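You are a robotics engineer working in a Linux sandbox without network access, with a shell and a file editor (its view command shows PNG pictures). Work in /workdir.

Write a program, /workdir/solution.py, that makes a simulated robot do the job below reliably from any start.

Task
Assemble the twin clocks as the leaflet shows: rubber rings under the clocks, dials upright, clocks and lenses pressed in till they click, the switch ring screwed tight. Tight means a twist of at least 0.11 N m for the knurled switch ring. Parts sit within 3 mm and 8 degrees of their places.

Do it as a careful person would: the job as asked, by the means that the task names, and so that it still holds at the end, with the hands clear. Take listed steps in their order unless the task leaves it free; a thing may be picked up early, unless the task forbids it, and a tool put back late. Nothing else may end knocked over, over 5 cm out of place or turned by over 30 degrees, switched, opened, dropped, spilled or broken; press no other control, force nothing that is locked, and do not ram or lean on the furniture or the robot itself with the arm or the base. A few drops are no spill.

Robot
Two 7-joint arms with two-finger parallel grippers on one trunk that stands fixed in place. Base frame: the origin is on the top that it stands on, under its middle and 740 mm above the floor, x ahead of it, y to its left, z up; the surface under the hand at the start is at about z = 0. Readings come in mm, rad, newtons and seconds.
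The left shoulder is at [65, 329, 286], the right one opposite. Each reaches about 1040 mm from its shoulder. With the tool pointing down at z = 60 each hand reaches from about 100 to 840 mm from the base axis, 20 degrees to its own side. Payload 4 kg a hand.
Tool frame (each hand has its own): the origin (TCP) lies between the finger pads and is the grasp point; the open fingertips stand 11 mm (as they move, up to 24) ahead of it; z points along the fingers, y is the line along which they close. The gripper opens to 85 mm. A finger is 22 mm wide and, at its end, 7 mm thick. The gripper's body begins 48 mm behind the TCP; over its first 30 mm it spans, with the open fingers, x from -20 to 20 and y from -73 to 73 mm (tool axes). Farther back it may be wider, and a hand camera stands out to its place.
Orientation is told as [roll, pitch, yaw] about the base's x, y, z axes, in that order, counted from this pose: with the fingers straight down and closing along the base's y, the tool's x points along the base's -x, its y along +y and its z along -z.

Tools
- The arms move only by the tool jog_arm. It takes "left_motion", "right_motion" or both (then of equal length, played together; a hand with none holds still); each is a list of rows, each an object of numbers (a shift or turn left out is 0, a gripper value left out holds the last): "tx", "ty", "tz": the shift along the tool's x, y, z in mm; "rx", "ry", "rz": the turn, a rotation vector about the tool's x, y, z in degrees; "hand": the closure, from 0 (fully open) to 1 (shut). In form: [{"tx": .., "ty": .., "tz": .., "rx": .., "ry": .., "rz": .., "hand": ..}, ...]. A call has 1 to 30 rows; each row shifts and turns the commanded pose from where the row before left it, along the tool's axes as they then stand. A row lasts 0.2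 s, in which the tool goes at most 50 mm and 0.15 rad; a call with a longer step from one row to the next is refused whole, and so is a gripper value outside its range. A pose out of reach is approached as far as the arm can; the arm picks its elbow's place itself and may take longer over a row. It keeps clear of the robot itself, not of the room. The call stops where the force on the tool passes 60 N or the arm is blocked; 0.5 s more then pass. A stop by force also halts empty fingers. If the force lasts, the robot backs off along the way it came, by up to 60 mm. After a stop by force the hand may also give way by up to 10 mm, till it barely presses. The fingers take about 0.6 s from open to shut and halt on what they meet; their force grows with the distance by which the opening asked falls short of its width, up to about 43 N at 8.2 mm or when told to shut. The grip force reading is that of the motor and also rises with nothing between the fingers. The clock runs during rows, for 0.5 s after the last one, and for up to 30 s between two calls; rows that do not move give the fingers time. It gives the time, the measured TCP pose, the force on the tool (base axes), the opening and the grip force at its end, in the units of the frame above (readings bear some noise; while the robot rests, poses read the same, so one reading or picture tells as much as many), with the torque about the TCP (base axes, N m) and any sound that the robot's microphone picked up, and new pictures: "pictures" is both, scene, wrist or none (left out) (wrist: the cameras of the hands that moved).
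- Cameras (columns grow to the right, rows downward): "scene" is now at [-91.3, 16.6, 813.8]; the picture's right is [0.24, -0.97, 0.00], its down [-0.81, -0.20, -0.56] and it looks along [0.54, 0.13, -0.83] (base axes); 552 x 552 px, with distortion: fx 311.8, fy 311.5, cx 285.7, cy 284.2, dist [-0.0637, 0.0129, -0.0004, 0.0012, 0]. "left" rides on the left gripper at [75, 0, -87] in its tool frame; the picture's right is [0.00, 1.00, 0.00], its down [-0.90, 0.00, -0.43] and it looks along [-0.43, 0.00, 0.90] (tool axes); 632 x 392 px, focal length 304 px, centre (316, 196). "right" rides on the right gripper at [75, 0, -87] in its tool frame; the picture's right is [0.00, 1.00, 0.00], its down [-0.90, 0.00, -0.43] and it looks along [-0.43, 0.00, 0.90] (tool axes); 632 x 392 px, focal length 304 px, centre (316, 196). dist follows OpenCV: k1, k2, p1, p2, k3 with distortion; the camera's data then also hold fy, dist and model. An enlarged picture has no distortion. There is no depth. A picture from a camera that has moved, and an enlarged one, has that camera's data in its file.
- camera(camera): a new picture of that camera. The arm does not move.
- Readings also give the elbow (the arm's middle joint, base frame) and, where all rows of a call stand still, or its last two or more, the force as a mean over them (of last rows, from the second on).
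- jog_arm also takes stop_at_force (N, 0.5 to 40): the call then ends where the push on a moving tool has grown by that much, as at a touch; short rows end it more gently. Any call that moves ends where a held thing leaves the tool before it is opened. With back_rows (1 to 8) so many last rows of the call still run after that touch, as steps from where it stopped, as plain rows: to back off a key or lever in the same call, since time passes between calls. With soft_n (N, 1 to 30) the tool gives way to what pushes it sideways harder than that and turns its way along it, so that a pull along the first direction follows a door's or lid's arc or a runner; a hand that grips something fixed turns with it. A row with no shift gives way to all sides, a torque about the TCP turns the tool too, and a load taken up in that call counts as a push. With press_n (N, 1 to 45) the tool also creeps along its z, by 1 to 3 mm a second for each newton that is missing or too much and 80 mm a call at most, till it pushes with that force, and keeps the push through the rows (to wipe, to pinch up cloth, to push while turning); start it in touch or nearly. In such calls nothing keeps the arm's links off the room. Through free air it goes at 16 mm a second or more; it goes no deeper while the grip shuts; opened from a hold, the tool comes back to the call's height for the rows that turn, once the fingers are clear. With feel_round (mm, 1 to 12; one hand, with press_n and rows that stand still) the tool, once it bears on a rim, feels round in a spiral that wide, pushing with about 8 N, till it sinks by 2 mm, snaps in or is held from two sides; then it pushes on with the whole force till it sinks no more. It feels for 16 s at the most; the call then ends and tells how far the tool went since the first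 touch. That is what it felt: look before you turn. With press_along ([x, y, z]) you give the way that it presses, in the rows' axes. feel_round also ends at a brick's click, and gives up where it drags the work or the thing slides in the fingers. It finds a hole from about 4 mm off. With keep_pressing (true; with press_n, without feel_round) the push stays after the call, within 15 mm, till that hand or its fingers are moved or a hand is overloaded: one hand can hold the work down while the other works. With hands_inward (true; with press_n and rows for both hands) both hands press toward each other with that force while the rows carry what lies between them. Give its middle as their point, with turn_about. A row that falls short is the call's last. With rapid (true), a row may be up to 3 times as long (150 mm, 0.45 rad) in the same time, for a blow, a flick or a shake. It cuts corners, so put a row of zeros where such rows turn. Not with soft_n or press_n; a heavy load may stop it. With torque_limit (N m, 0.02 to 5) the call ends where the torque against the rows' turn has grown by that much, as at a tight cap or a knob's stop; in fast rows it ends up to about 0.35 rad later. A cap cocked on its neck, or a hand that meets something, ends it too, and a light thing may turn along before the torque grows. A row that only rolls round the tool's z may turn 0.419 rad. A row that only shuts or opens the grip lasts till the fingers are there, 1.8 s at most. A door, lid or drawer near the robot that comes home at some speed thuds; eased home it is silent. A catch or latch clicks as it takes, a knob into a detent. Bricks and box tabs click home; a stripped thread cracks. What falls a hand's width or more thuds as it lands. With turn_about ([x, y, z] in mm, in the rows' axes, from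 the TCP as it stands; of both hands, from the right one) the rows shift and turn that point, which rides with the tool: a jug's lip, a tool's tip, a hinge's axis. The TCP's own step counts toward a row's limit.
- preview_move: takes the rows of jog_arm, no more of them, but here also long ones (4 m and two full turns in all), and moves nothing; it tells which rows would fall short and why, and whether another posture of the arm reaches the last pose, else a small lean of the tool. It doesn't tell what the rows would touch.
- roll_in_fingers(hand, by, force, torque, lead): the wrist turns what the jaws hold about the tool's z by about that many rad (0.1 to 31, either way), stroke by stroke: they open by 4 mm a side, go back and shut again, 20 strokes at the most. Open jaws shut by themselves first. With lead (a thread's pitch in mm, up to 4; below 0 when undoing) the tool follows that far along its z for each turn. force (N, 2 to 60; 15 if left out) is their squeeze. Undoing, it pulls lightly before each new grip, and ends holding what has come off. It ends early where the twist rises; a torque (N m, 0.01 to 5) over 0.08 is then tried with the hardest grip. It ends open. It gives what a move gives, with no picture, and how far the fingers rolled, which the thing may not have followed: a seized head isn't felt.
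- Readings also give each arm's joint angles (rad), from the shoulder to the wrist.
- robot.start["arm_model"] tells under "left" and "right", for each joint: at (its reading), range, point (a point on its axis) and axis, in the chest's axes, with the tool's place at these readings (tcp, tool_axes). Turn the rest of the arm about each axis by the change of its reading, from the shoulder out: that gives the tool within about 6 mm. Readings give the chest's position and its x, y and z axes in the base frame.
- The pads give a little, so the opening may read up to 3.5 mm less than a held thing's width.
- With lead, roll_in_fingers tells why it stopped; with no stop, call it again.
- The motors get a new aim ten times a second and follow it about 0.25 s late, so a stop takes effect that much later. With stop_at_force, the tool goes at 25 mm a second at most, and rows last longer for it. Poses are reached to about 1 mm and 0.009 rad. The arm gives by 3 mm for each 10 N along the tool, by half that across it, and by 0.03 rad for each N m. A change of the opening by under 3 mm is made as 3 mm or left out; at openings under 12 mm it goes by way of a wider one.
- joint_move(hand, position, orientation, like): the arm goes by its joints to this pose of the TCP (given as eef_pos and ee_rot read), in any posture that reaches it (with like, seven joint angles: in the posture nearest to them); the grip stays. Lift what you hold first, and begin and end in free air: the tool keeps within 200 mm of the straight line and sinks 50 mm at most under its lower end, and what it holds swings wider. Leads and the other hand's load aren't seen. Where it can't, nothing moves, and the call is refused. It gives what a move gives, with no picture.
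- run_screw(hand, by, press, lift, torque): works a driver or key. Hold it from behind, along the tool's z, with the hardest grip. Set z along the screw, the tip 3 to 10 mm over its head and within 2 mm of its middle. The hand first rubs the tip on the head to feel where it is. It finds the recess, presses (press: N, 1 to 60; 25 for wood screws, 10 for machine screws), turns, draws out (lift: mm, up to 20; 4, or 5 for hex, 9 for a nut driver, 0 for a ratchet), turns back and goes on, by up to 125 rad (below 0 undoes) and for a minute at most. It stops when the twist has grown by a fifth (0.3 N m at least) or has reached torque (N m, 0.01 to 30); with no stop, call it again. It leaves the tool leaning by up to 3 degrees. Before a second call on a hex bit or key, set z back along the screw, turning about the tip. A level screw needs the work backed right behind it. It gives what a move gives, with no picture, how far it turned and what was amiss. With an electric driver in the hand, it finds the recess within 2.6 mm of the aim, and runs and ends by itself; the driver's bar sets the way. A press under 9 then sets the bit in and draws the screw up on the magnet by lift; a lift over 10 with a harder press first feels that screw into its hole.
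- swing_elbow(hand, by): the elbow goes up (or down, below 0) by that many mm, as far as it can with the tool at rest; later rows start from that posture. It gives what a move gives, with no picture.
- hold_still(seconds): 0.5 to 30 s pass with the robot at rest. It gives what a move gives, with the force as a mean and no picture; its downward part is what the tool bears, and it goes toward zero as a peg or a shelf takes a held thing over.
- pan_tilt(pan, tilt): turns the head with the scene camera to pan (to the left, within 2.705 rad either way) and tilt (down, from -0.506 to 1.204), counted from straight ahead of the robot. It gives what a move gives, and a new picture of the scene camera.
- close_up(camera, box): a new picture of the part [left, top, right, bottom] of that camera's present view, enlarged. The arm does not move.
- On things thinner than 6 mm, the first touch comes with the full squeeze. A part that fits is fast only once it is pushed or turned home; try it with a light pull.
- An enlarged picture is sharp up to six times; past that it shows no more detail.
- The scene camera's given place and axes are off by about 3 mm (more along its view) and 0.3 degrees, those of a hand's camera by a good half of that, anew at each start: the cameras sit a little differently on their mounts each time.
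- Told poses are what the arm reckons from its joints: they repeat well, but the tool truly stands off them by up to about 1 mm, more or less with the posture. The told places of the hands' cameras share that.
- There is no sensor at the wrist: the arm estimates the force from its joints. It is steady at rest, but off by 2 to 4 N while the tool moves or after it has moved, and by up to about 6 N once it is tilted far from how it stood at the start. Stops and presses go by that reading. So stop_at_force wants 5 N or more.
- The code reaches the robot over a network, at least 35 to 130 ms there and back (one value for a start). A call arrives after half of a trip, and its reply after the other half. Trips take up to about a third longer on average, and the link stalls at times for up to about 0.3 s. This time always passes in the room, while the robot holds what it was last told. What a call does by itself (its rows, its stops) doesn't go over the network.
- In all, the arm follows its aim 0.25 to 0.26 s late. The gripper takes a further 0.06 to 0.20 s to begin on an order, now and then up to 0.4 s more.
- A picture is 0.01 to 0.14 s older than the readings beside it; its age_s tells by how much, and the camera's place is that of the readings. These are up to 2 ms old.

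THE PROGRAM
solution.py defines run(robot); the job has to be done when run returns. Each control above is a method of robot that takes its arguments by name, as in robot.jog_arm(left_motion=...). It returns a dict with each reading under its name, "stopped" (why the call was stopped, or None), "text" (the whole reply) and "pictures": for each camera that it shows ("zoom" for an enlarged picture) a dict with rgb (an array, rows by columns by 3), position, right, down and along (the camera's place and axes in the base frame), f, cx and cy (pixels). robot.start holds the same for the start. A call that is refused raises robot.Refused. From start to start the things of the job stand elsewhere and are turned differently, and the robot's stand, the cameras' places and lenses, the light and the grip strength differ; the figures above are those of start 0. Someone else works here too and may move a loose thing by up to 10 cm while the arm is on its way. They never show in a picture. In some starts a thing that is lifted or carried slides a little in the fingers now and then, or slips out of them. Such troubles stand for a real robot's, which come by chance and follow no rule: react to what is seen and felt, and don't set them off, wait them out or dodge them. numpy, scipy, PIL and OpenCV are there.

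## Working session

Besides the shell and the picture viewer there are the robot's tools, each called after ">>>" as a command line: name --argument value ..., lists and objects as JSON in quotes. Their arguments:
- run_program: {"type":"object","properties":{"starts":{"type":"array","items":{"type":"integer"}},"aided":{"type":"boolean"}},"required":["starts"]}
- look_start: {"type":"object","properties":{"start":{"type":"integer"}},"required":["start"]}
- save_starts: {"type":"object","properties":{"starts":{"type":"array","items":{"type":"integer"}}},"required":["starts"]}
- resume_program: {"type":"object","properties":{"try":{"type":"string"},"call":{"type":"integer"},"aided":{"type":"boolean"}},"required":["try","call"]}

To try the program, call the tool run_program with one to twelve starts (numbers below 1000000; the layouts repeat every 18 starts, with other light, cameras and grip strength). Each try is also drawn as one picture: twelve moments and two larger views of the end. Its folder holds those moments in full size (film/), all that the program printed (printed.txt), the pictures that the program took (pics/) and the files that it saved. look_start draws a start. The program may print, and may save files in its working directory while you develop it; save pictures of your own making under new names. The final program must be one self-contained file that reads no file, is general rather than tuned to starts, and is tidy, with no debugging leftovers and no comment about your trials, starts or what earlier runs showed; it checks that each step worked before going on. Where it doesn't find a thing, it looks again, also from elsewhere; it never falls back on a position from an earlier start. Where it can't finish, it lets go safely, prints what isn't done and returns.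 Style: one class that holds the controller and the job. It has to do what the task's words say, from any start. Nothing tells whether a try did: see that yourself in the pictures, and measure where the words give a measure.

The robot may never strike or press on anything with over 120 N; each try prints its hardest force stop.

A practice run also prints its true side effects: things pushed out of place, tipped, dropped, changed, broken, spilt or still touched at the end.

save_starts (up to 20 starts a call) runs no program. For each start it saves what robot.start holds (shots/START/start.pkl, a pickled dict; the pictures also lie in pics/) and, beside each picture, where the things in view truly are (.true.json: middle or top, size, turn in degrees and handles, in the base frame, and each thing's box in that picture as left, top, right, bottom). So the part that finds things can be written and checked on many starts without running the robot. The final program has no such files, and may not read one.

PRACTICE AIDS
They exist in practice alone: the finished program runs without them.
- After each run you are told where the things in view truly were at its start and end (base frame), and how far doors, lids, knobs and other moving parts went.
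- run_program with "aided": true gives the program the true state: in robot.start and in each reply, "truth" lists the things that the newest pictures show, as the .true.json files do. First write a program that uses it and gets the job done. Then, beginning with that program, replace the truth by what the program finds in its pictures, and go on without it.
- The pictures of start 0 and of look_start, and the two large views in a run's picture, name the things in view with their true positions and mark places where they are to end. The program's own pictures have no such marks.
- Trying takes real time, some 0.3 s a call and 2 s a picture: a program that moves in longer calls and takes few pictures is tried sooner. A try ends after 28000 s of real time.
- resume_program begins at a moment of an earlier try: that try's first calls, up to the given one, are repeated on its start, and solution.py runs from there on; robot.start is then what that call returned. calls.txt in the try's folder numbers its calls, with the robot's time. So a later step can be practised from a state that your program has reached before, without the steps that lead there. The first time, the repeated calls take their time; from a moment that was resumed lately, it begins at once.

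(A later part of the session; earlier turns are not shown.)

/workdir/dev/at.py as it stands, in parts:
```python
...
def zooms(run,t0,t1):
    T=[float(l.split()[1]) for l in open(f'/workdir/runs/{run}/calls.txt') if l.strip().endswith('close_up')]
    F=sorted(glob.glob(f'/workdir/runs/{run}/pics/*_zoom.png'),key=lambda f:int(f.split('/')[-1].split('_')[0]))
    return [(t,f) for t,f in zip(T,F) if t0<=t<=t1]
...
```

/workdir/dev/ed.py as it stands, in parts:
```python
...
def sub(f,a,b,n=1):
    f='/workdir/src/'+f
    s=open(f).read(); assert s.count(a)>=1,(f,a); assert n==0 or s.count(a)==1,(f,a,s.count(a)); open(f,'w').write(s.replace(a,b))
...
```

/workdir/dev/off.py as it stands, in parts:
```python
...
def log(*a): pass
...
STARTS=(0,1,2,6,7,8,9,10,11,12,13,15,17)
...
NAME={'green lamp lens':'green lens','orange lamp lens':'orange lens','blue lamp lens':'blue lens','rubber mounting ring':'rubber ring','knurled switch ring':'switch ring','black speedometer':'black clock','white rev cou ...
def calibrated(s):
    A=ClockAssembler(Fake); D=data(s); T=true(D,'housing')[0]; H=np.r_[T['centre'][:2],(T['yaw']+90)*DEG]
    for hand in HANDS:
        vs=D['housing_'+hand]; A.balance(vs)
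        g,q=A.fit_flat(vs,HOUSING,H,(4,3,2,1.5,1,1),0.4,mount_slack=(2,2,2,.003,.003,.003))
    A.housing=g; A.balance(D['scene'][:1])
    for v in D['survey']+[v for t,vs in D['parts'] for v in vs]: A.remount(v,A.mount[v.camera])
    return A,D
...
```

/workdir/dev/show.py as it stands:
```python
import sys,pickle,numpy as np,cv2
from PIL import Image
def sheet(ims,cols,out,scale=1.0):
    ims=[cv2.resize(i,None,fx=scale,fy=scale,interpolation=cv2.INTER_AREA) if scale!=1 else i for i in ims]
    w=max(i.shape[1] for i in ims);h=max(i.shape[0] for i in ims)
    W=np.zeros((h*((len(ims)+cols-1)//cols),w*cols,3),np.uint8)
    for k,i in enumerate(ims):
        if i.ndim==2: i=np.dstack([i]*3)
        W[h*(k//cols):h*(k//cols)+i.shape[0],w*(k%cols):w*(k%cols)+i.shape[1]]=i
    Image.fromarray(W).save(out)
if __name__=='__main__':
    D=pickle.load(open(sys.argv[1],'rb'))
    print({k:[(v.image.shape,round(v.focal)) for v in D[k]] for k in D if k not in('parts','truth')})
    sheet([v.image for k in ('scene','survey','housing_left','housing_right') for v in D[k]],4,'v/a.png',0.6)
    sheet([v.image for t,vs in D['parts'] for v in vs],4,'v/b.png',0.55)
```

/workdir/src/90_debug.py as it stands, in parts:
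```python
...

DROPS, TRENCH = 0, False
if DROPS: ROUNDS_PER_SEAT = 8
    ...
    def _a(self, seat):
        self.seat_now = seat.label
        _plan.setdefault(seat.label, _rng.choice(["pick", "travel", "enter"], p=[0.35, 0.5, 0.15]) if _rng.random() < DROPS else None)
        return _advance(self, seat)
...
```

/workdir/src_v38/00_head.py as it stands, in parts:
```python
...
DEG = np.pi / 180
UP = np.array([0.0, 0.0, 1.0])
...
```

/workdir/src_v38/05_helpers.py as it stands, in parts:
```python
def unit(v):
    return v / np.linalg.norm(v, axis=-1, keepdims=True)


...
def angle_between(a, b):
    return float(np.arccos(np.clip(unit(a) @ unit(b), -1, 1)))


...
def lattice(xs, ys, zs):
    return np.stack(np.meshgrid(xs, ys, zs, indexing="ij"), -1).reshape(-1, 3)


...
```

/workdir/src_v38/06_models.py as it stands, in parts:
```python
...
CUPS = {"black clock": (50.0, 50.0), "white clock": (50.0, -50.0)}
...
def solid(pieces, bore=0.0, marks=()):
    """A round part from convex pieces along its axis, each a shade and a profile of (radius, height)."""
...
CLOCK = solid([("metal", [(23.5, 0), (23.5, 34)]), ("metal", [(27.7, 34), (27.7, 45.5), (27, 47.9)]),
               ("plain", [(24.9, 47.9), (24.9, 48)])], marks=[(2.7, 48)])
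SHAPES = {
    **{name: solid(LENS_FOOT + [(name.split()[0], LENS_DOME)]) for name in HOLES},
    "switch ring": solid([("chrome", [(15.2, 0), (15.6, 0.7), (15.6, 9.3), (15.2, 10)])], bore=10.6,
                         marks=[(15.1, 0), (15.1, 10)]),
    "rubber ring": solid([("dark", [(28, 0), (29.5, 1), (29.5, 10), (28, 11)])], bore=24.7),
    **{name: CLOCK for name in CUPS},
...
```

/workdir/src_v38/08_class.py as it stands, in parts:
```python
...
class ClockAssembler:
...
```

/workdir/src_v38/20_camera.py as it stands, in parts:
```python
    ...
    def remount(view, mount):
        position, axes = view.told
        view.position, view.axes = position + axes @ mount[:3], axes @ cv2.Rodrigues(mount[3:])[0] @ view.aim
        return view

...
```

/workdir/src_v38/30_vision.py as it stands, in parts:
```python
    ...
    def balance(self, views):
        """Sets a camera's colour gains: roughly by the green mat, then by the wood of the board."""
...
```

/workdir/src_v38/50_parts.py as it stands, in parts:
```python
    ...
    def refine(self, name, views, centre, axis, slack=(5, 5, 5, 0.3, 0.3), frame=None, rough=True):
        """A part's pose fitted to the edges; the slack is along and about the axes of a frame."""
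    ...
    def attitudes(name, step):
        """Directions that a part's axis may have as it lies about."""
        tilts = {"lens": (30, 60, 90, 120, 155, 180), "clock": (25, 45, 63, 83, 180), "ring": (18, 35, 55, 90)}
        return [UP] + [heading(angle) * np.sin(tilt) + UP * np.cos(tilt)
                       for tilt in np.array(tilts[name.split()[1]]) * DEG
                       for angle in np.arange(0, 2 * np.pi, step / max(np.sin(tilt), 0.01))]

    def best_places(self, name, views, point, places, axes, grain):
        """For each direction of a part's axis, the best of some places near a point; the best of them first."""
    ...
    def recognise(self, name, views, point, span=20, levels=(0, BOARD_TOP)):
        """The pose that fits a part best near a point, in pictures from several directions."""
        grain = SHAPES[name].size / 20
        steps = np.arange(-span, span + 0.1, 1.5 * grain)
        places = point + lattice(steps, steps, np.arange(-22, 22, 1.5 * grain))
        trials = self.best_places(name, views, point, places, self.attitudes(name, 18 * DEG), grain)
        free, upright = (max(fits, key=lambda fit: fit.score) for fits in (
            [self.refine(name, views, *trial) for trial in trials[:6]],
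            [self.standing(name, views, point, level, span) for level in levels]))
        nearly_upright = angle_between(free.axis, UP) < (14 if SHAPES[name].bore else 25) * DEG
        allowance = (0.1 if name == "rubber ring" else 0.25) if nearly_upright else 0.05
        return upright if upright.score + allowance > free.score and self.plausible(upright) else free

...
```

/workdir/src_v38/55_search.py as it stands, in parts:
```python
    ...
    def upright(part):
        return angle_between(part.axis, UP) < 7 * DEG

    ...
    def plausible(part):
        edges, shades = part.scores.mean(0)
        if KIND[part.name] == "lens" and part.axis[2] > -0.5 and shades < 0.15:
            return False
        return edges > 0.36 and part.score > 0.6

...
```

```bash
cd /workdir && awk '/^----- white clock 1016/{p=1} /^----- white clock 1056/{p=0} p' runs/039_start701/log.txt | cut -c1-170; awk '/^----- white clock 1198/{p=1} /^----- white clock 1223/{p=0} p' runs/039_start701/log.txt | cut -c1-170; cd dev; python at.py 039_start701 1056 1076 330 all; cat at.py
```

```text
----- white clock 1016.2
track [ 0.06 -1.24  0.  ] 0.68 [ 0.05 -1.26  0.  ] 0.66
survey [ 0.06 -1.24  0.  ] 0.68
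examine white clock [344.01 -97.01  53.  ] -> [340.69 -94.74  39.31] [ 0.01 -0.01 -1.  ] [0.55 0.51 0.68 0.5  0.62 0.4 ]
options 0 []
options 30 ['r6.5', 'r6.5', 'r6.5', 'r6.5']
grasp right [2.7  0.   3.53] [0.34 0.   0.94] tool z [-0.18  0.27 -0.94] x [ 0.52 -0.78 -0.33] 73 6.48
confirm [ 0.2  -0.19  3.18] [0.61 0.33] 0.29
closed 55.4 29.6 [-1.0, -0.8, 2.1]
width 55.4
width 55.4
in hand [0.03 0.11 0.84] [0.54 0.27] lower [-0.25  0.01  1.32] 0.82
   askew [0.   0.09 0.94] 0.22 0.82
   TRUE [ 1.23 -0.74  0.51] tilt 180 yaw 77.0
set down at [273.48  -4.53  52.31] tool z [ 0.73 -0.33 -0.61] axis [ 0.81 -0.47 -0.34]
width 55.4
landed [-0.28  0.13  0.09]
----- white clock 1198.4
track [ 0.01 -1.25  0.  ] 0.67 [ 0.01 -1.26  0.  ] 0.67
survey [ 0.01 -1.25  0.  ] 0.67
examine white clock [267.81  -5.21  53.  ] -> [262.12  -0.15  45.09] [ 0.86 -0.5   0.13] [0.51 0.48 0.52 0.09 0.53 0.48]
options 0 []
options 30 ['r0.8', 'r0.8', 'r0.8', 'r0.8']
grasp right [-11.96   0.    21.47] [ 0.64  0.   -0.77] tool z [-0.59  0.34 -0.73] x [ 0.64 -0.37 -0.68] 73 0.77
confirm [-0.05 -0.02 -0.02] [ 0.62 -0.22] 0.65
Setback: the white clock is no longer where it was 
(660, 1320, 3)
"""python at.py RUN T0 T1 WIDTH [all]: contact sheet of pictures taken between two robot times"""
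import sys,glob,cv2,numpy as np
def zooms(run,t0,t1):
    T=[float(l.split()[1]) for l in open(f'/workdir/runs/{run}/calls.txt') if l.strip().endswith('close_up')]
    F=sorted(glob.glob(f'/workdir/runs/{run}/pics/*_zoom.png'),key=lambda f:int(f.split('/')[-1].split('_')[0]))
    return [(t,f) for t,f in zip(T,F) if t0<=t<=t1]
def ims(run,t0,t1,kind='hand'):
    out=[]
    for t,f in zooms(run,t0,t1):
        im=cv2.imread(f)
        if (im.shape[0]==im.shape[1])==(kind=='head') or kind=='all': out.append((f.split('/')[-1].split('_')[0]+' %ds'%t,im))
    return out
def sheet(L,W,path='/workdir/v/a.png',total=1400):
    L=[cv2.putText(cv2.resize(im,(W,int(W*im.shape[0]/im.shape[1])),interpolation=cv2.INTER_AREA),str(k),(2,14),0,0.5,(0,255,255)) for k,im in L]
    n=total//W; H=max(i.shape[0] for i in L); o=np.zeros((H*((len(L)+n-1)//n),W*min(n,len(L)),3),np.uint8)
    for j,i in enumerate(L): o[j//n*H:j//n*H+i.shape[0],j%n*W:j%n*W+W]=i
    cv2.imwrite(path,o); print(o.shape)
if __name__=='__main__':
    sheet(ims(sys.argv[1],float(sys.argv[2]),float(sys.argv[3]),*sys.argv[5:6]),int(sys.argv[4]))
```

View /workdir/v/a.png

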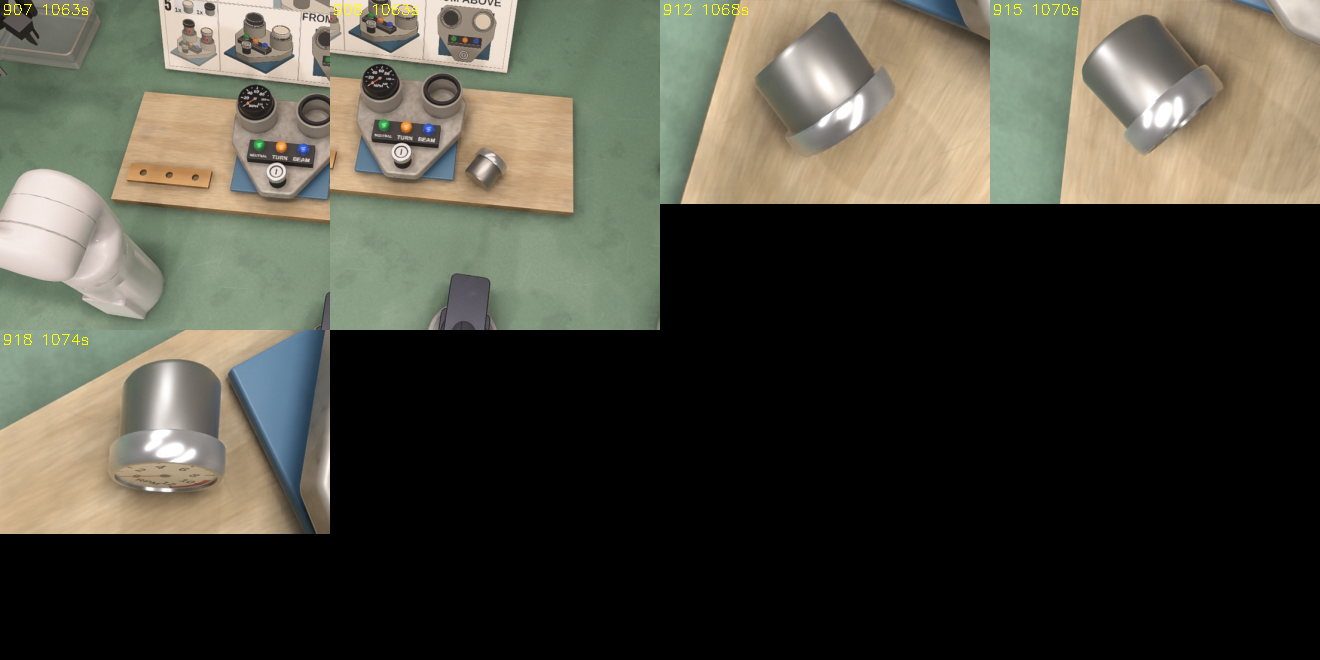

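```bash
cd /workdir/dev && grep "^calibrate" ../runs/039_start701/log.txt; cat ../runs/039_start701/pics/912_zoom.json | tr -d ' \n' | cut -c1-400; echo; cat > t11.py <<'EOF'
from off import *
import json,re,at
run='039_start701'
A=ClockAssembler(Fake)
for l in open(f'/workdir/runs/{run}/log.txt'):
    if l.startswith('calibrate'):
        A.mount[l.split()[1]]=np.array(re.findall(r'\[(.*?)\]',l)[1].split(),float)/[1,1,1,1e3,1e3,1e3]
def load(f,cam):
    j=json.load(open(f[:-3]+'json')); j={**j,**j.get('camera',{})} if isinstance(j.get('camera'),dict) else j
    im=cv2.imread(f)[...,::-1].copy()
    v=Record(camera=cam,image=im,focal=j['f'],centre=np.array([j['cx'],j['cy']])-.5,seen=np.ones(im.shape[:2],np.float32),aim=np.eye(3),
             told=(np.array(j['position'],float),np.column_stack([j['right'],j['down'],j['along']])))
    return A.remount(v,A.mount[cam])
if __name__=='__main__':
    cal=[load(f,'right') for t,f in at.zooms(run,20,40) if cv2.imread(f).shape[1]==632]
    print(len(cal)); A.balance(cal[-3:]); print(A.gain['right'])
    T=np.array([262,0,45.]); ax=unit(np.array([0.86,-0.5,0.13]))
    for t0 in (1056,1120,1198,1223,1287,1370):
        vs=[load(f,'right') for t,f in at.zooms(run,t0,t0+26) if cv2.imread(f).shape[1]==632][:3]
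        point=np.array([267.8,-5.2,53]); name='white clock'
        print(t0,'true',A.refine(name,vs,T,ax).scores.ravel())
        grain=SHAPES[name].size/20; steps=np.arange(-20,20.1,1.5*grain); places=point+lattice(steps,steps,np.arange(-22,22,1.5*grain))
        for n in (2,3):
            tr=A.best_places(name,vs[:n],point,places,A.attitudes(name,18*DEG),grain)
            print('   rank',n,[i for i,(p,a) in enumerate(tr) if angle_between(a,ax)<20*DEG and np.linalg.norm(p-T)<6][:3],'of',len(tr),end=' ')
            r=A.recognise(name,vs[:n],point); print(r.centre,r.axis,r.scores.ravel())
EOF
python t11.py
```

```text
calibrate left 3 [314.91 134.02   0.04] 0.93 [-0.24 -1.4   2.5   1.01 -0.12 -0.05]
calibrate right 3 [314.73 133.65   0.05] 0.9 [-1.19 -0.25  1.33  1.1  -0.16 -0.05]
{"position":[206.3,-5.4,244.2],"right":[0.9412,0.338,0.0028],"down":[0.3037,-0.8495,0.4314],"along":[0.1482,-0.4052,-0.9021],"f":696.9,"cx":95.9,"cy":440.1,"age_s":0.021}

3
[0.9  0.95 1.  ]
1056 true [0.52 0.47 0.57 0.52 0.51 0.23]
   rank 2 [1, 30] of 64 [262.29  -0.23  45.22] [ 0.86 -0.49  0.12] [0.52 0.47 0.58 0.52]
   rank 3 [7, 36] of 64 [262.48   2.79  33.96] [-0.05  0.01  1.  ] [0.12 0.52 0.25 0.56 0.22 0.48]
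1120 true [0.45 0.49 0.52 0.24 0.58 0.19]
   rank 2 [] of 64 [265.41  -1.34  44.35] [-0.35  0.07  0.93] [0.17 0.52 0.26 0.43]
   rank 3 [14] of 64 [259.59  -4.75  39.11] [0.04 0.36 0.93] [0.16 0.52 0.23 0.48 0.27 0.39]
1198 true [0.51 0.48 0.53 0.09 0.53 0.48]
   rank 2 [12, 27] of 64 [263.86   2.96  38.11] [-0.32 -0.22  0.92] [0.18 0.51 0.17 0.35]
   rank 3 [6] of 64 [265.97   4.69  46.11] [-0.42 -0.55  0.72] [0.22 0.45 0.15 0.32 0.38 0.46]
1223 true [0.52 0.48 0.53 0.09 0.65 0.5 ]
   rank 2 [12, 28] of 64 [263.26   2.59  40.94] [-0.24 -0.21  0.95] [0.19 0.52 0.2  0.34]
   rank 3 [9, 32] of 64 [260.8   -1.91  38.62] [0.1  0.34 0.93] [0.18 0.47 0.14 0.37 0.23 0.55]
1287 true [0.51 0.48 0.53 0.09 0.64 0.49]
   rank 2 [11, 29] of 64 [262.21   2.31  38.58] [-0.25 -0.21  0.95] [0.19 0.5  0.18 0.34]
   rank 3 [11, 33] of 64 [260.75   2.14  29.53] [0.03 0.02 1.  ] [0.12 0.53 0.15 0.34 0.26 0.56]
1370 true [0.48 0.49 0.53 0.1  0.57 0.21]
   rank 2 [8, 21] of 64 [264.82  -3.27  33.58] [-0.16 -0.05 -0.99] [0.23 0.49 0.25 0.29]
   rank 3 [10, 18] of 64 [259.61  -4.23  41.87] [0.04 0.33 0.94] [0.2  0.52 0.14 0.37 0.34 0.4 ]
```

```bash
cd /workdir/dev && cat > t12.py <<'EOF'
from t11 import *
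import off, types
cal=[load(f,'right') for t,f in at.zooms(run,20,40) if cv2.imread(f).shape[1]==632]; A.balance(cal[-3:])
cases=[]
for t0 in (1056,1120,1198,1223,1287,1370):
    vs=[load(f,'right') for t,f in at.zooms(run,t0,t0+26) if cv2.imread(f).shape[1]==632][:3]
    for n in (2,3): cases.append((A,'white clock',vs[:n],np.array([267.8,-5.2,53]),np.array([262,0,45.])))
rng=np.random.default_rng(0)
for s in (6,7,9,15,0):
    B,D=calibrated(s)
    for t,vs in D['parts']:
        name=NAME[t['name']]
        if 'clock' in name and (t['tilt']>5 or s==0):
            for k in range(2): cases.append((B,name,vs[k:k+2] if len(vs)>2 else vs,np.array(t['centre'])+rng.uniform(-9,9,3)+[0,0,8],np.array(t['centre'],float)))
print(len(cases))
def clock(dial): return solid([("metal", [(23.5, 0), (23.5, 34)]), ("metal", [(27.7, 34), (27.7, 45.5), (27, 47.9)]),(dial, [(24.9, 47.9), (24.9, 48)])], marks=[(2.7, 48)])
for dial in ('plain','metal'):
  for step in (18,10):
    for n in CUPS: SHAPES[n]=clock(dial)
    ranks=[];t0=time.time()
    for B,name,vs,point,T in cases:
        grain=SHAPES[name].size/20; steps=np.arange(-20,20.1,1.5*grain); places=point+lattice(steps,steps,np.arange(-22,22,1.5*grain))
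        tr=B.best_places(name,vs,point,places,B.attitudes(name,step*DEG),grain); tt=time.time()
        r=-1
        for i,trial in enumerate(tr[:16]):
            f=B.refine(name,vs,*trial)
            if np.linalg.norm(f.centre-T)<3.5 and f.scores[:,0].mean()>0.4: r=i;break
        ranks.append(r)
    print(dial,step,ranks,round(time.time()-t0))
EOF
python t12.py
```

```text
24
plain 18 [1, 7, 7, 14, 12, 6, 12, 9, 11, 11, 8, 10, 0, 10, 0, 0, 0, 0, 0, 0, 2, 2, 0, 0] 19
plain 10 [4, 15, 13, -1, 15, 8, 14, 13, 15, 13, 7, -1, 0, -1, 0, 0, 0, 0, 0, 0, 1, 2, 0, 0] 30
metal 18 [4, 5, 3, 7, 4, 2, 4, 4, 4, 4, 2, 6, 0, 4, 0, 0, 0, 0, 0, 0, 2, 4, 0, 0] 13
metal 10 [4, 9, 2, 8, 5, 3, 5, 3, 5, 2, 1, 3, 0, 6, 0, 0, 0, 0, 0, 0, 3, 5, 0, 0] 20
```

```bash
cd /workdir && python - <<'EOF'
import sys; sys.path.insert(0,'/workdir/dev')
from ed import *
sub('06_models.py', '("plain", [(24.9, 47.9), (24.9, 48)])', '("metal", [(24.9, 47.9), (24.9, 48)])')
sub('50_parts.py', 'for trial in trials[:6]]', 'for trial in trials[:12]]')
EOF
grep -n '"plain"' src/*.py; cd dev; cat > t13.py <<'EOF'
from off import *
rng=np.random.default_rng(1); bad=0;n=0
for s in STARTS:
    B,D=calibrated(s)
    for t,vs in D['parts']:
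        name=NAME[t['name']]; T=np.array(t['centre'],float)
        point=T+rng.uniform(-9,9,3)+[0,0,4]
        r=B.recognise(name,vs[:2],point)
        if r.score>0.45 and not (B.upright(r) and B.plausible(r)): r=B.recognise(name,vs[:3],r.centre,12)
        tilt=angle_between(r.axis,UP)/DEG; n+=1
        if SHAPES[name].bore: tilt=min(tilt,180-tilt)
        if np.linalg.norm(r.centre-T)>3 or abs(tilt-t['tilt'])>6 or not B.plausible(r): print(s,name,r.centre-T,round(tilt),t['tilt'],r.scores.ravel()); bad+=1
print(bad,'of',n)
EOF
time python t13.py; python t11.py | grep rank | cut -c1-130
```

```text
src/30_vision.py:34:            "plain": plain,
0 of 104
   rank 2 [4] of 64 [262.29  -0.23  45.22] [ 0.86 -0.49  0.12] [0.52 0.47 0.58 0.54]
   rank 3 [5, 31] of 64 [262.16  -0.25  45.5 ] [ 0.86 -0.49  0.12] [0.52 0.47 0.57 0.54 0.5  0.34]
   rank 2 [] of 64 [262.13  -0.    45.47] [ 0.86 -0.5   0.12] [0.46 0.49 0.52 0.35]
   rank 3 [7] of 64 [262.05  -0.04  45.28] [ 0.86 -0.5   0.12] [0.45 0.49 0.52 0.35 0.58 0.3 ]
   rank 2 [4, 17] of 64 [262.08  -0.13  45.14] [ 0.86 -0.5   0.12] [0.51 0.48 0.52 0.25]
   rank 3 [2] of 64 [262.11  -0.18  45.11] [ 0.86 -0.5   0.13] [0.52 0.48 0.52 0.25 0.53 0.48]
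   rank 2 [4, 17] of 64 [262.04   0.06  44.82] [ 0.86 -0.5   0.12] [0.51 0.48 0.54 0.25]
   rank 3 [4, 25] of 64 [262.12   0.03  44.84] [ 0.86 -0.5   0.12] [0.52 0.48 0.53 0.24 0.65 0.51]
   rank 2 [4, 18] of 64 [262.12  -0.17  45.16] [ 0.86 -0.5   0.12] [0.52 0.47 0.52 0.25]
   rank 3 [4, 25] of 64 [262.08  -0.21  45.09] [ 0.86 -0.49  0.12] [0.51 0.48 0.53 0.25 0.64 0.49]
   rank 2 [2, 12] of 64 [262.81  -0.27  44.9 ] [ 0.86 -0.49  0.16] [0.52 0.49 0.55 0.27]
   rank 3 [6] of 64 [262.14   0.05  44.99] [ 0.86 -0.5   0.13] [0.48 0.49 0.53 0.25 0.57 0.31]
real	2m14.093s
user	2m16.391s
sys	0m0.476s
```

```bash
cd /workdir && python - <<'EOF'
import sys; sys.path.insert(0,'/workdir/dev')
from ed import *
sub('30_vision.py', '''            "plain": plain,
''', '')
sub('90_debug.py', 'DROPS, TRENCH = 0, False', 'DROPS, TRENCH, ONLY = 1, False, "clock"')
sub('90_debug.py', 'if _rng.random() < DROPS else None)', 'if _rng.random() < DROPS and ONLY in seat.part else None)')
sub('90_debug.py', 'p=[0.35, 0.5, 0.15]', 'p=[0.15, 0.8, 0.05]')
EOF
sh build.sh
```

```text
(no output)
```

>>> run_program --starts '[721,726,729,733,734]' --aided true

```text
start 721: the program ran to its end; ended at 636 s after 502 calls; force stops 0; side effects: none; picture: runs/040_start721/film.png
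truly, at the start (base frame, mm): clock housing middle [319.0, 50.0, 59.0], turned -90.0 degrees; rubber mounting ring middle [317.0, 300.0, 24.0], turned -7.0 degrees; rubber mounting ring middle [405.0, 210.0, 24.0], turned 53.0 degrees; green lamp lens middle [261.0, 240.0, 30.0], turned -90.0 degrees; orange lamp lens middle [330.0, 212.0, 30.0], turned 90.0 degrees; blue lamp lens middle [175.0, 286.0, 12.0], turned -112.0 degrees; black speedometer middle [371.0, -194.0, 42.0], turned 28.0 degrees; white rev counter middle [366.0, -95.0, 42.0], turned -115.0 degrees; knurled switch ring middle [266.0, -130.0, 23.0], turned -90.0 degrees; clocks leaflet middle [593.0, 95.0, 133.0], turned -91.0 degrees; clock parts board middle [321.0, 50.0, 13.0], turned -90.0 degrees
truly, at the end (base frame, mm): clock housing middle [319.0, 50.0, 59.0], turned -90.0 degrees; rubber mounting ring middle [369.0, 100.0, 100.0], turned -38.0 degrees; rubber mounting ring middle [368.0, 0.0, 100.0], turned -4.0 degrees; green lamp lens middle [303.0, 86.0, 79.0], turned -179.0 degrees; orange lamp lens middle [303.0, 50.0, 79.0], turned 2.0 degrees; blue lamp lens middle [303.0, 14.0, 79.0], turned -112.0 degrees; black speedometer middle [369.0, 100.0, 95.0], turned -89.0 degrees; white rev counter middle [369.0, 0.0, 95.0], turned -90.0 degrees; knurled switch ring middle [252.0, 50.0, 91.0], turned -89.0 degrees; yellow duster middle [359.0, -493.0, 22.0], its own corners [[418.0, -470.0, 5.0], [465.0, -534.0, 17.0], [309.0, -435.0, 43.0], [354.0, -403.0, 1.0]], 20% lying open; water tub middle [516.0, 550.0, 28.0], turned -90.0 degrees
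The twin clocks are assembled.

start 726: the program ran to its end; ended at 859 s after 587 calls; force stops 0; side effects: none; picture: runs/040_start726/film.png
truly, at the start (base frame, mm): clock housing middle [295.0, 35.0, 59.0], turned 75.0 degrees; rubber mounting ring middle [339.0, 280.0, 24.0], turned 149.0 degrees; rubber mounting ring middle [384.0, 197.0, 24.0], turned 177.0 degrees; green lamp lens middle [223.0, 245.0, 30.0], turned -92.0 degrees; orange lamp lens middle [222.0, 200.0, 30.0], turned -92.0 degrees; blue lamp lens middle [131.0, 287.0, 12.0], turned -123.0 degrees; black speedometer middle [229.0, -196.0, 42.0], turned 13.0 degrees; white rev counter middle [424.0, -163.0, 27.0], turned 92.0 degrees; knurled switch ring middle [217.0, -125.0, 23.0], turned -92.0 degrees; clocks leaflet middle [549.0, 162.0, 133.0], turned -85.0 degrees; clock parts board middle [277.0, 53.0, 13.0], turned -92.0 degrees
truly, at the end (base frame, mm): clock housing middle [295.0, 35.0, 59.0], turned 75.0 degrees; rubber mounting ring middle [234.0, 0.0, 100.0], turned -116.0 degrees; rubber mounting ring middle [259.0, 97.0, 100.0], turned -170.0 degrees; green lamp lens middle [301.0, -4.0, 79.0], turned -92.0 degrees; orange lamp lens middle [310.0, 31.0, 79.0], turned -63.0 degrees; blue lamp lens middle [320.0, 66.0, 79.0], turned -89.0 degrees; black speedometer middle [234.0, 0.0, 95.0], turned 75.0 degrees; white rev counter middle [259.0, 97.0, 95.0], turned 75.0 degrees; knurled switch ring middle [360.0, 18.0, 91.0], turned -91.0 degrees; yellow duster middle [309.0, -493.0, 22.0], its own corners [[368.0, -470.0, 5.0], [415.0, -534.0, 17.0], [259.0, -435.0, 43.0], [304.0, -403.0, 1.0]], 20% lying open; water tub middle [466.0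, 550.0, 28.0], turned -90.0 degrees
The twin clocks are assembled.

start 729: the program ran to its end; ended at 717 s after 518 calls; force stops 0; side effects: none; picture: runs/040_start729/film.png
truly, at the start (base frame, mm): clock housing middle [269.0, 150.0, 59.0], turned -90.0 degrees; rubber mounting ring middle [311.0, 385.0, 24.0], turned -90.0 degrees; rubber mounting ring middle [311.0, 293.0, 24.0], turned -90.0 degrees; green lamp lens middle [185.0, 342.0, 30.0], turned -169.0 degrees; orange lamp lens middle [211.0, 295.0, 30.0], turned -90.0 degrees; blue lamp lens middle [211.0, 385.0, 30.0], turned -90.0 degrees; black speedometer middle [316.0, -75.0, 42.0], turned -70.0 degrees; white rev counter middle [409.0, 10.0, 31.0], turned -180.0 degrees; knurled switch ring middle [216.0, -30.0, 23.0], turned -90.0 degrees; clocks leaflet middle [549.0, 163.0, 133.0], turned -96.0 degrees; water tub middle [466.0, 650.0, 28.0], turned -90.0 degrees; clock parts board middle [271.0, 150.0, 13.0], turned -90.0 degrees
truly, at the end (base frame, mm): clock housing middle [269.0, 150.0, 59.0], turned -90.0 degrees; rubber mounting ring middle [319.0, 200.0, 100.0], turned -89.0 degrees; rubber mounting ring middle [320.0, 100.0, 100.0], turned -91.0 degrees; green lamp lens middle [253.0, 186.0, 79.0], turned 161.0 degrees; orange lamp lens middle [253.0, 150.0, 79.0], turned -179.0 degrees; blue lamp lens middle [253.0, 114.0, 79.0], turned -95.0 degrees; black speedometer middle [319.0, 200.0, 95.0], turned -90.0 degrees; white rev counter middle [319.0, 100.0, 95.0], turned -90.0 degrees; knurled switch ring middle [202.0, 150.0, 91.0], turned -89.0 degrees; water tub middle [466.0, 650.0, 28.0], turned -90.0 degrees; yellow duster middle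 [309.0, -393.0, 22.0], its own corners [[368.0, -370.0, 5.0], [415.0, -434.0, 17.0], [259.0, -335.0, 43.0], [304.0, -303.0, 1.0]], 20% lying open; clock parts board middle [271.0, 150.0, 13.0], turned -90.0 degrees
The twin clocks are assembled.

start 733: the program ran to its end; ended at 601 s after 441 calls; force stops 0; side effects: none; picture: runs/040_start733/film.png
truly, at the start (base frame, mm): clock housing middle [319.0, 50.0, 59.0], turned -90.0 degrees; rubber mounting ring middle [361.0, 285.0, 24.0], turned -90.0 degrees; rubber mounting ring middle [441.0, 259.0, 19.0], turned 97.0 degrees; green lamp lens middle [298.0, 252.0, 30.0], turned 151.0 degrees; orange lamp lens middle [215.0, 241.0, 30.0], turned 46.0 degrees; blue lamp lens middle [261.0, 285.0, 30.0], turned -90.0 degrees; black speedometer middle [312.0, -199.0, 42.0], turned -129.0 degrees; white rev counter middle [366.0, -95.0, 42.0], turned -115.0 degrees; knurled switch ring middle [266.0, -130.0, 23.0], turned -90.0 degrees; clock parts board middle [321.0, 50.0, 13.0], turned -90.0 degrees; clocks leaflet middle [598.0, 73.0, 133.0], turned -91.0 degrees
truly, at the end (base frame, mm): clock housing middle [319.0, 50.0, 59.0], turned -90.0 degrees; rubber mounting ring middle [369.0, 100.0, 100.0], turned -91.0 degrees; rubber mounting ring middle [369.0, 0.0, 100.0], turned 98.0 degrees; green lamp lens middle [303.0, 86.0, 79.0], turned 65.0 degrees; orange lamp lens middle [303.0, 50.0, 79.0], turned -45.0 degrees; blue lamp lens middle [303.0, 14.0, 79.0], turned -122.0 degrees; black speedometer middle [369.0, 100.0, 95.0], turned -90.0 degrees; white rev counter middle [369.0, 0.0, 95.0], turned -91.0 degrees; knurled switch ring middle [252.0, 50.0, 91.0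], turned -60.0 degrees; yellow duster middle [359.0, -493.0, 22.0], its own corners [[418.0, -470.0, 5.0], [465.0, -534.0, 17.0], [309.0, -435.0, 43.0], [354.0, -403.0, 1.0]], 20% lying open; water tub middle [516.0, 550.0, 28.0], turned -90.0 degrees
The twin clocks are assembled.

start 734: the program ran to its end; ended at 782 s after 555 calls; force stops 0; side effects: none; picture: runs/040_start734/film.png
truly, at the start (base frame, mm): clock housing middle [269.0, 50.0, 59.0], turned -90.0 degrees; rubber mounting ring middle [278.0, 297.0, 24.0], turned -8.0 degrees; rubber mounting ring middle [311.0, 193.0, 24.0], turned -90.0 degrees; green lamp lens middle [169.0, 211.0, 30.0], turned 70.0 degrees; orange lamp lens middle [211.0, 195.0, 30.0], turned -90.0 degrees; blue lamp lens middle [187.0, 291.0, 30.0], turned 26.0 degrees; black speedometer middle [316.0, -175.0, 42.0], turned -70.0 degrees; white rev counter middle [316.0, -95.0, 42.0], turned -115.0 degrees; knurled switch ring middle [216.0, -130.0, 23.0], turned -90.0 degrees; clocks leaflet middle [527.0, -56.0, 133.0], turned -82.0 degrees; clock parts board middle [271.0, 50.0, 13.0], turned -90.0 degrees; yellow duster middle [309.0, -493.0, 22.0], its own corners [[368.0, -470.0, 5.0], [415.0, -534.0, 17.0], [259.0, -435.0, 43.0], [304.0, -403.0, 1.0]], 20% lying open
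truly, at the end (base frame, mm): clock housing middle [269.0, 50.0, 59.0], turned -90.0 degrees; rubber mounting ring middle [319.0, 100.0, 100.0], turned -39.0 degrees; rubber mounting ring middle [319.0, 1.0, 100.0], turned 46.0 degrees; green lamp lens middle [253.0, 86.0, 79.0], turned -21.0 degrees; orange lamp lens middle [253.0, 50.0, 79.0], turned 180.0 degrees; blue lamp lens middle [253.0, 14.0, 79.0], turned 26.0 degrees; black speedometer middle [319.0, 100.0, 95.0], turned -90.0 degrees; white rev counter middle [319.0, 0.0, 95.0], turned -90.0 degrees; knurled switch ring middle [202.0, 50.0, 91.0], turned -60.0 degrees; yellow duster middle [309.0, -493.0, 22.0], its own corners [[368.0, -470.0, 5.0], [415.0, -534.0, 17.0], [259.0, -435.0, 43.0], [304.0, -403.0, 1.0]], 20% lying open; water tub middle [466.0, 550.0, 28.0], turned -90.0 degrees
The twin clocks are assembled.
```

```bash
cd /workdir && python final.py && wc -l solution.py && cat final.py
```

```text
1992 lines; long: []
debug left: []
attrs never read: set()
1992 solution.py
"""Builds the final file: src without the dev-only piece and without its debug statements."""
import ast, glob, re, sys
text = "".join(open(f).read() for f in sorted(glob.glob('/workdir/src/*.py')) if 'debug' not in f)
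lines = [l for l in text.splitlines() if not re.match(r'\s*(log|save|truly)\(', l) and not l.endswith('# DEBUG')]
text = "\n".join(lines).rstrip() + "\n"
tree = ast.parse(text)
open(sys.argv[1] if len(sys.argv) > 1 else '/workdir/solution.py', 'w').write(text)
print(len(lines), 'lines; long:', [i + 1 for i, l in enumerate(lines) if len(l) > 120])
names = [n.id for n in ast.walk(tree) if isinstance(n, ast.Name) and isinstance(n.ctx, ast.Load)]
attrs = [n.attr for n in ast.walk(tree) if isinstance(n, ast.Attribute) and isinstance(n.ctx, ast.Load)]
print('debug left:', [n for n in ('log', 'save', 'truly', 'trace', 'brief') if n in names])
for node in tree.body:
    for n in ast.walk(node) if isinstance(node, ast.Assign) else ():
        if isinstance(n, ast.Name) and isinstance(n.ctx, ast.Store) and n.id not in names: print('unused', n.id)
    if isinstance(node, ast.FunctionDef) and node.name not in names and node.name != 'run': print('unused', node.name)
for f in ast.walk(tree):
    if isinstance(f, ast.FunctionDef):
        if f.name not in attrs + names + ['run', '__init__']: print('unused method', f.name)
        loads = {n.id for n in ast.walk(f) if isinstance(n, ast.Name) and isinstance(n.ctx, ast.Load)}
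        for n in ast.walk(f):
            if isinstance(n, ast.Name) and isinstance(n.ctx, ast.Store) and n.id not in loads and n.id != '_': print('unused local', f.name, n.id)
        for a in f.args.args:
            if a.arg not in loads and a.arg not in ('_',): print('unused arg', f.name, a.arg)
stores = {n.attr for n in ast.walk(tree) if isinstance(n, ast.Attribute) and isinstance(n.ctx, ast.Store)}
keys = {k.arg for n in ast.walk(tree) if isinstance(n, ast.Call) and getattr(n.func, 'id', '') == 'Record' for k in n.keywords if k.arg}
print('attrs never read:', (stores | keys) - set(attrs))
```

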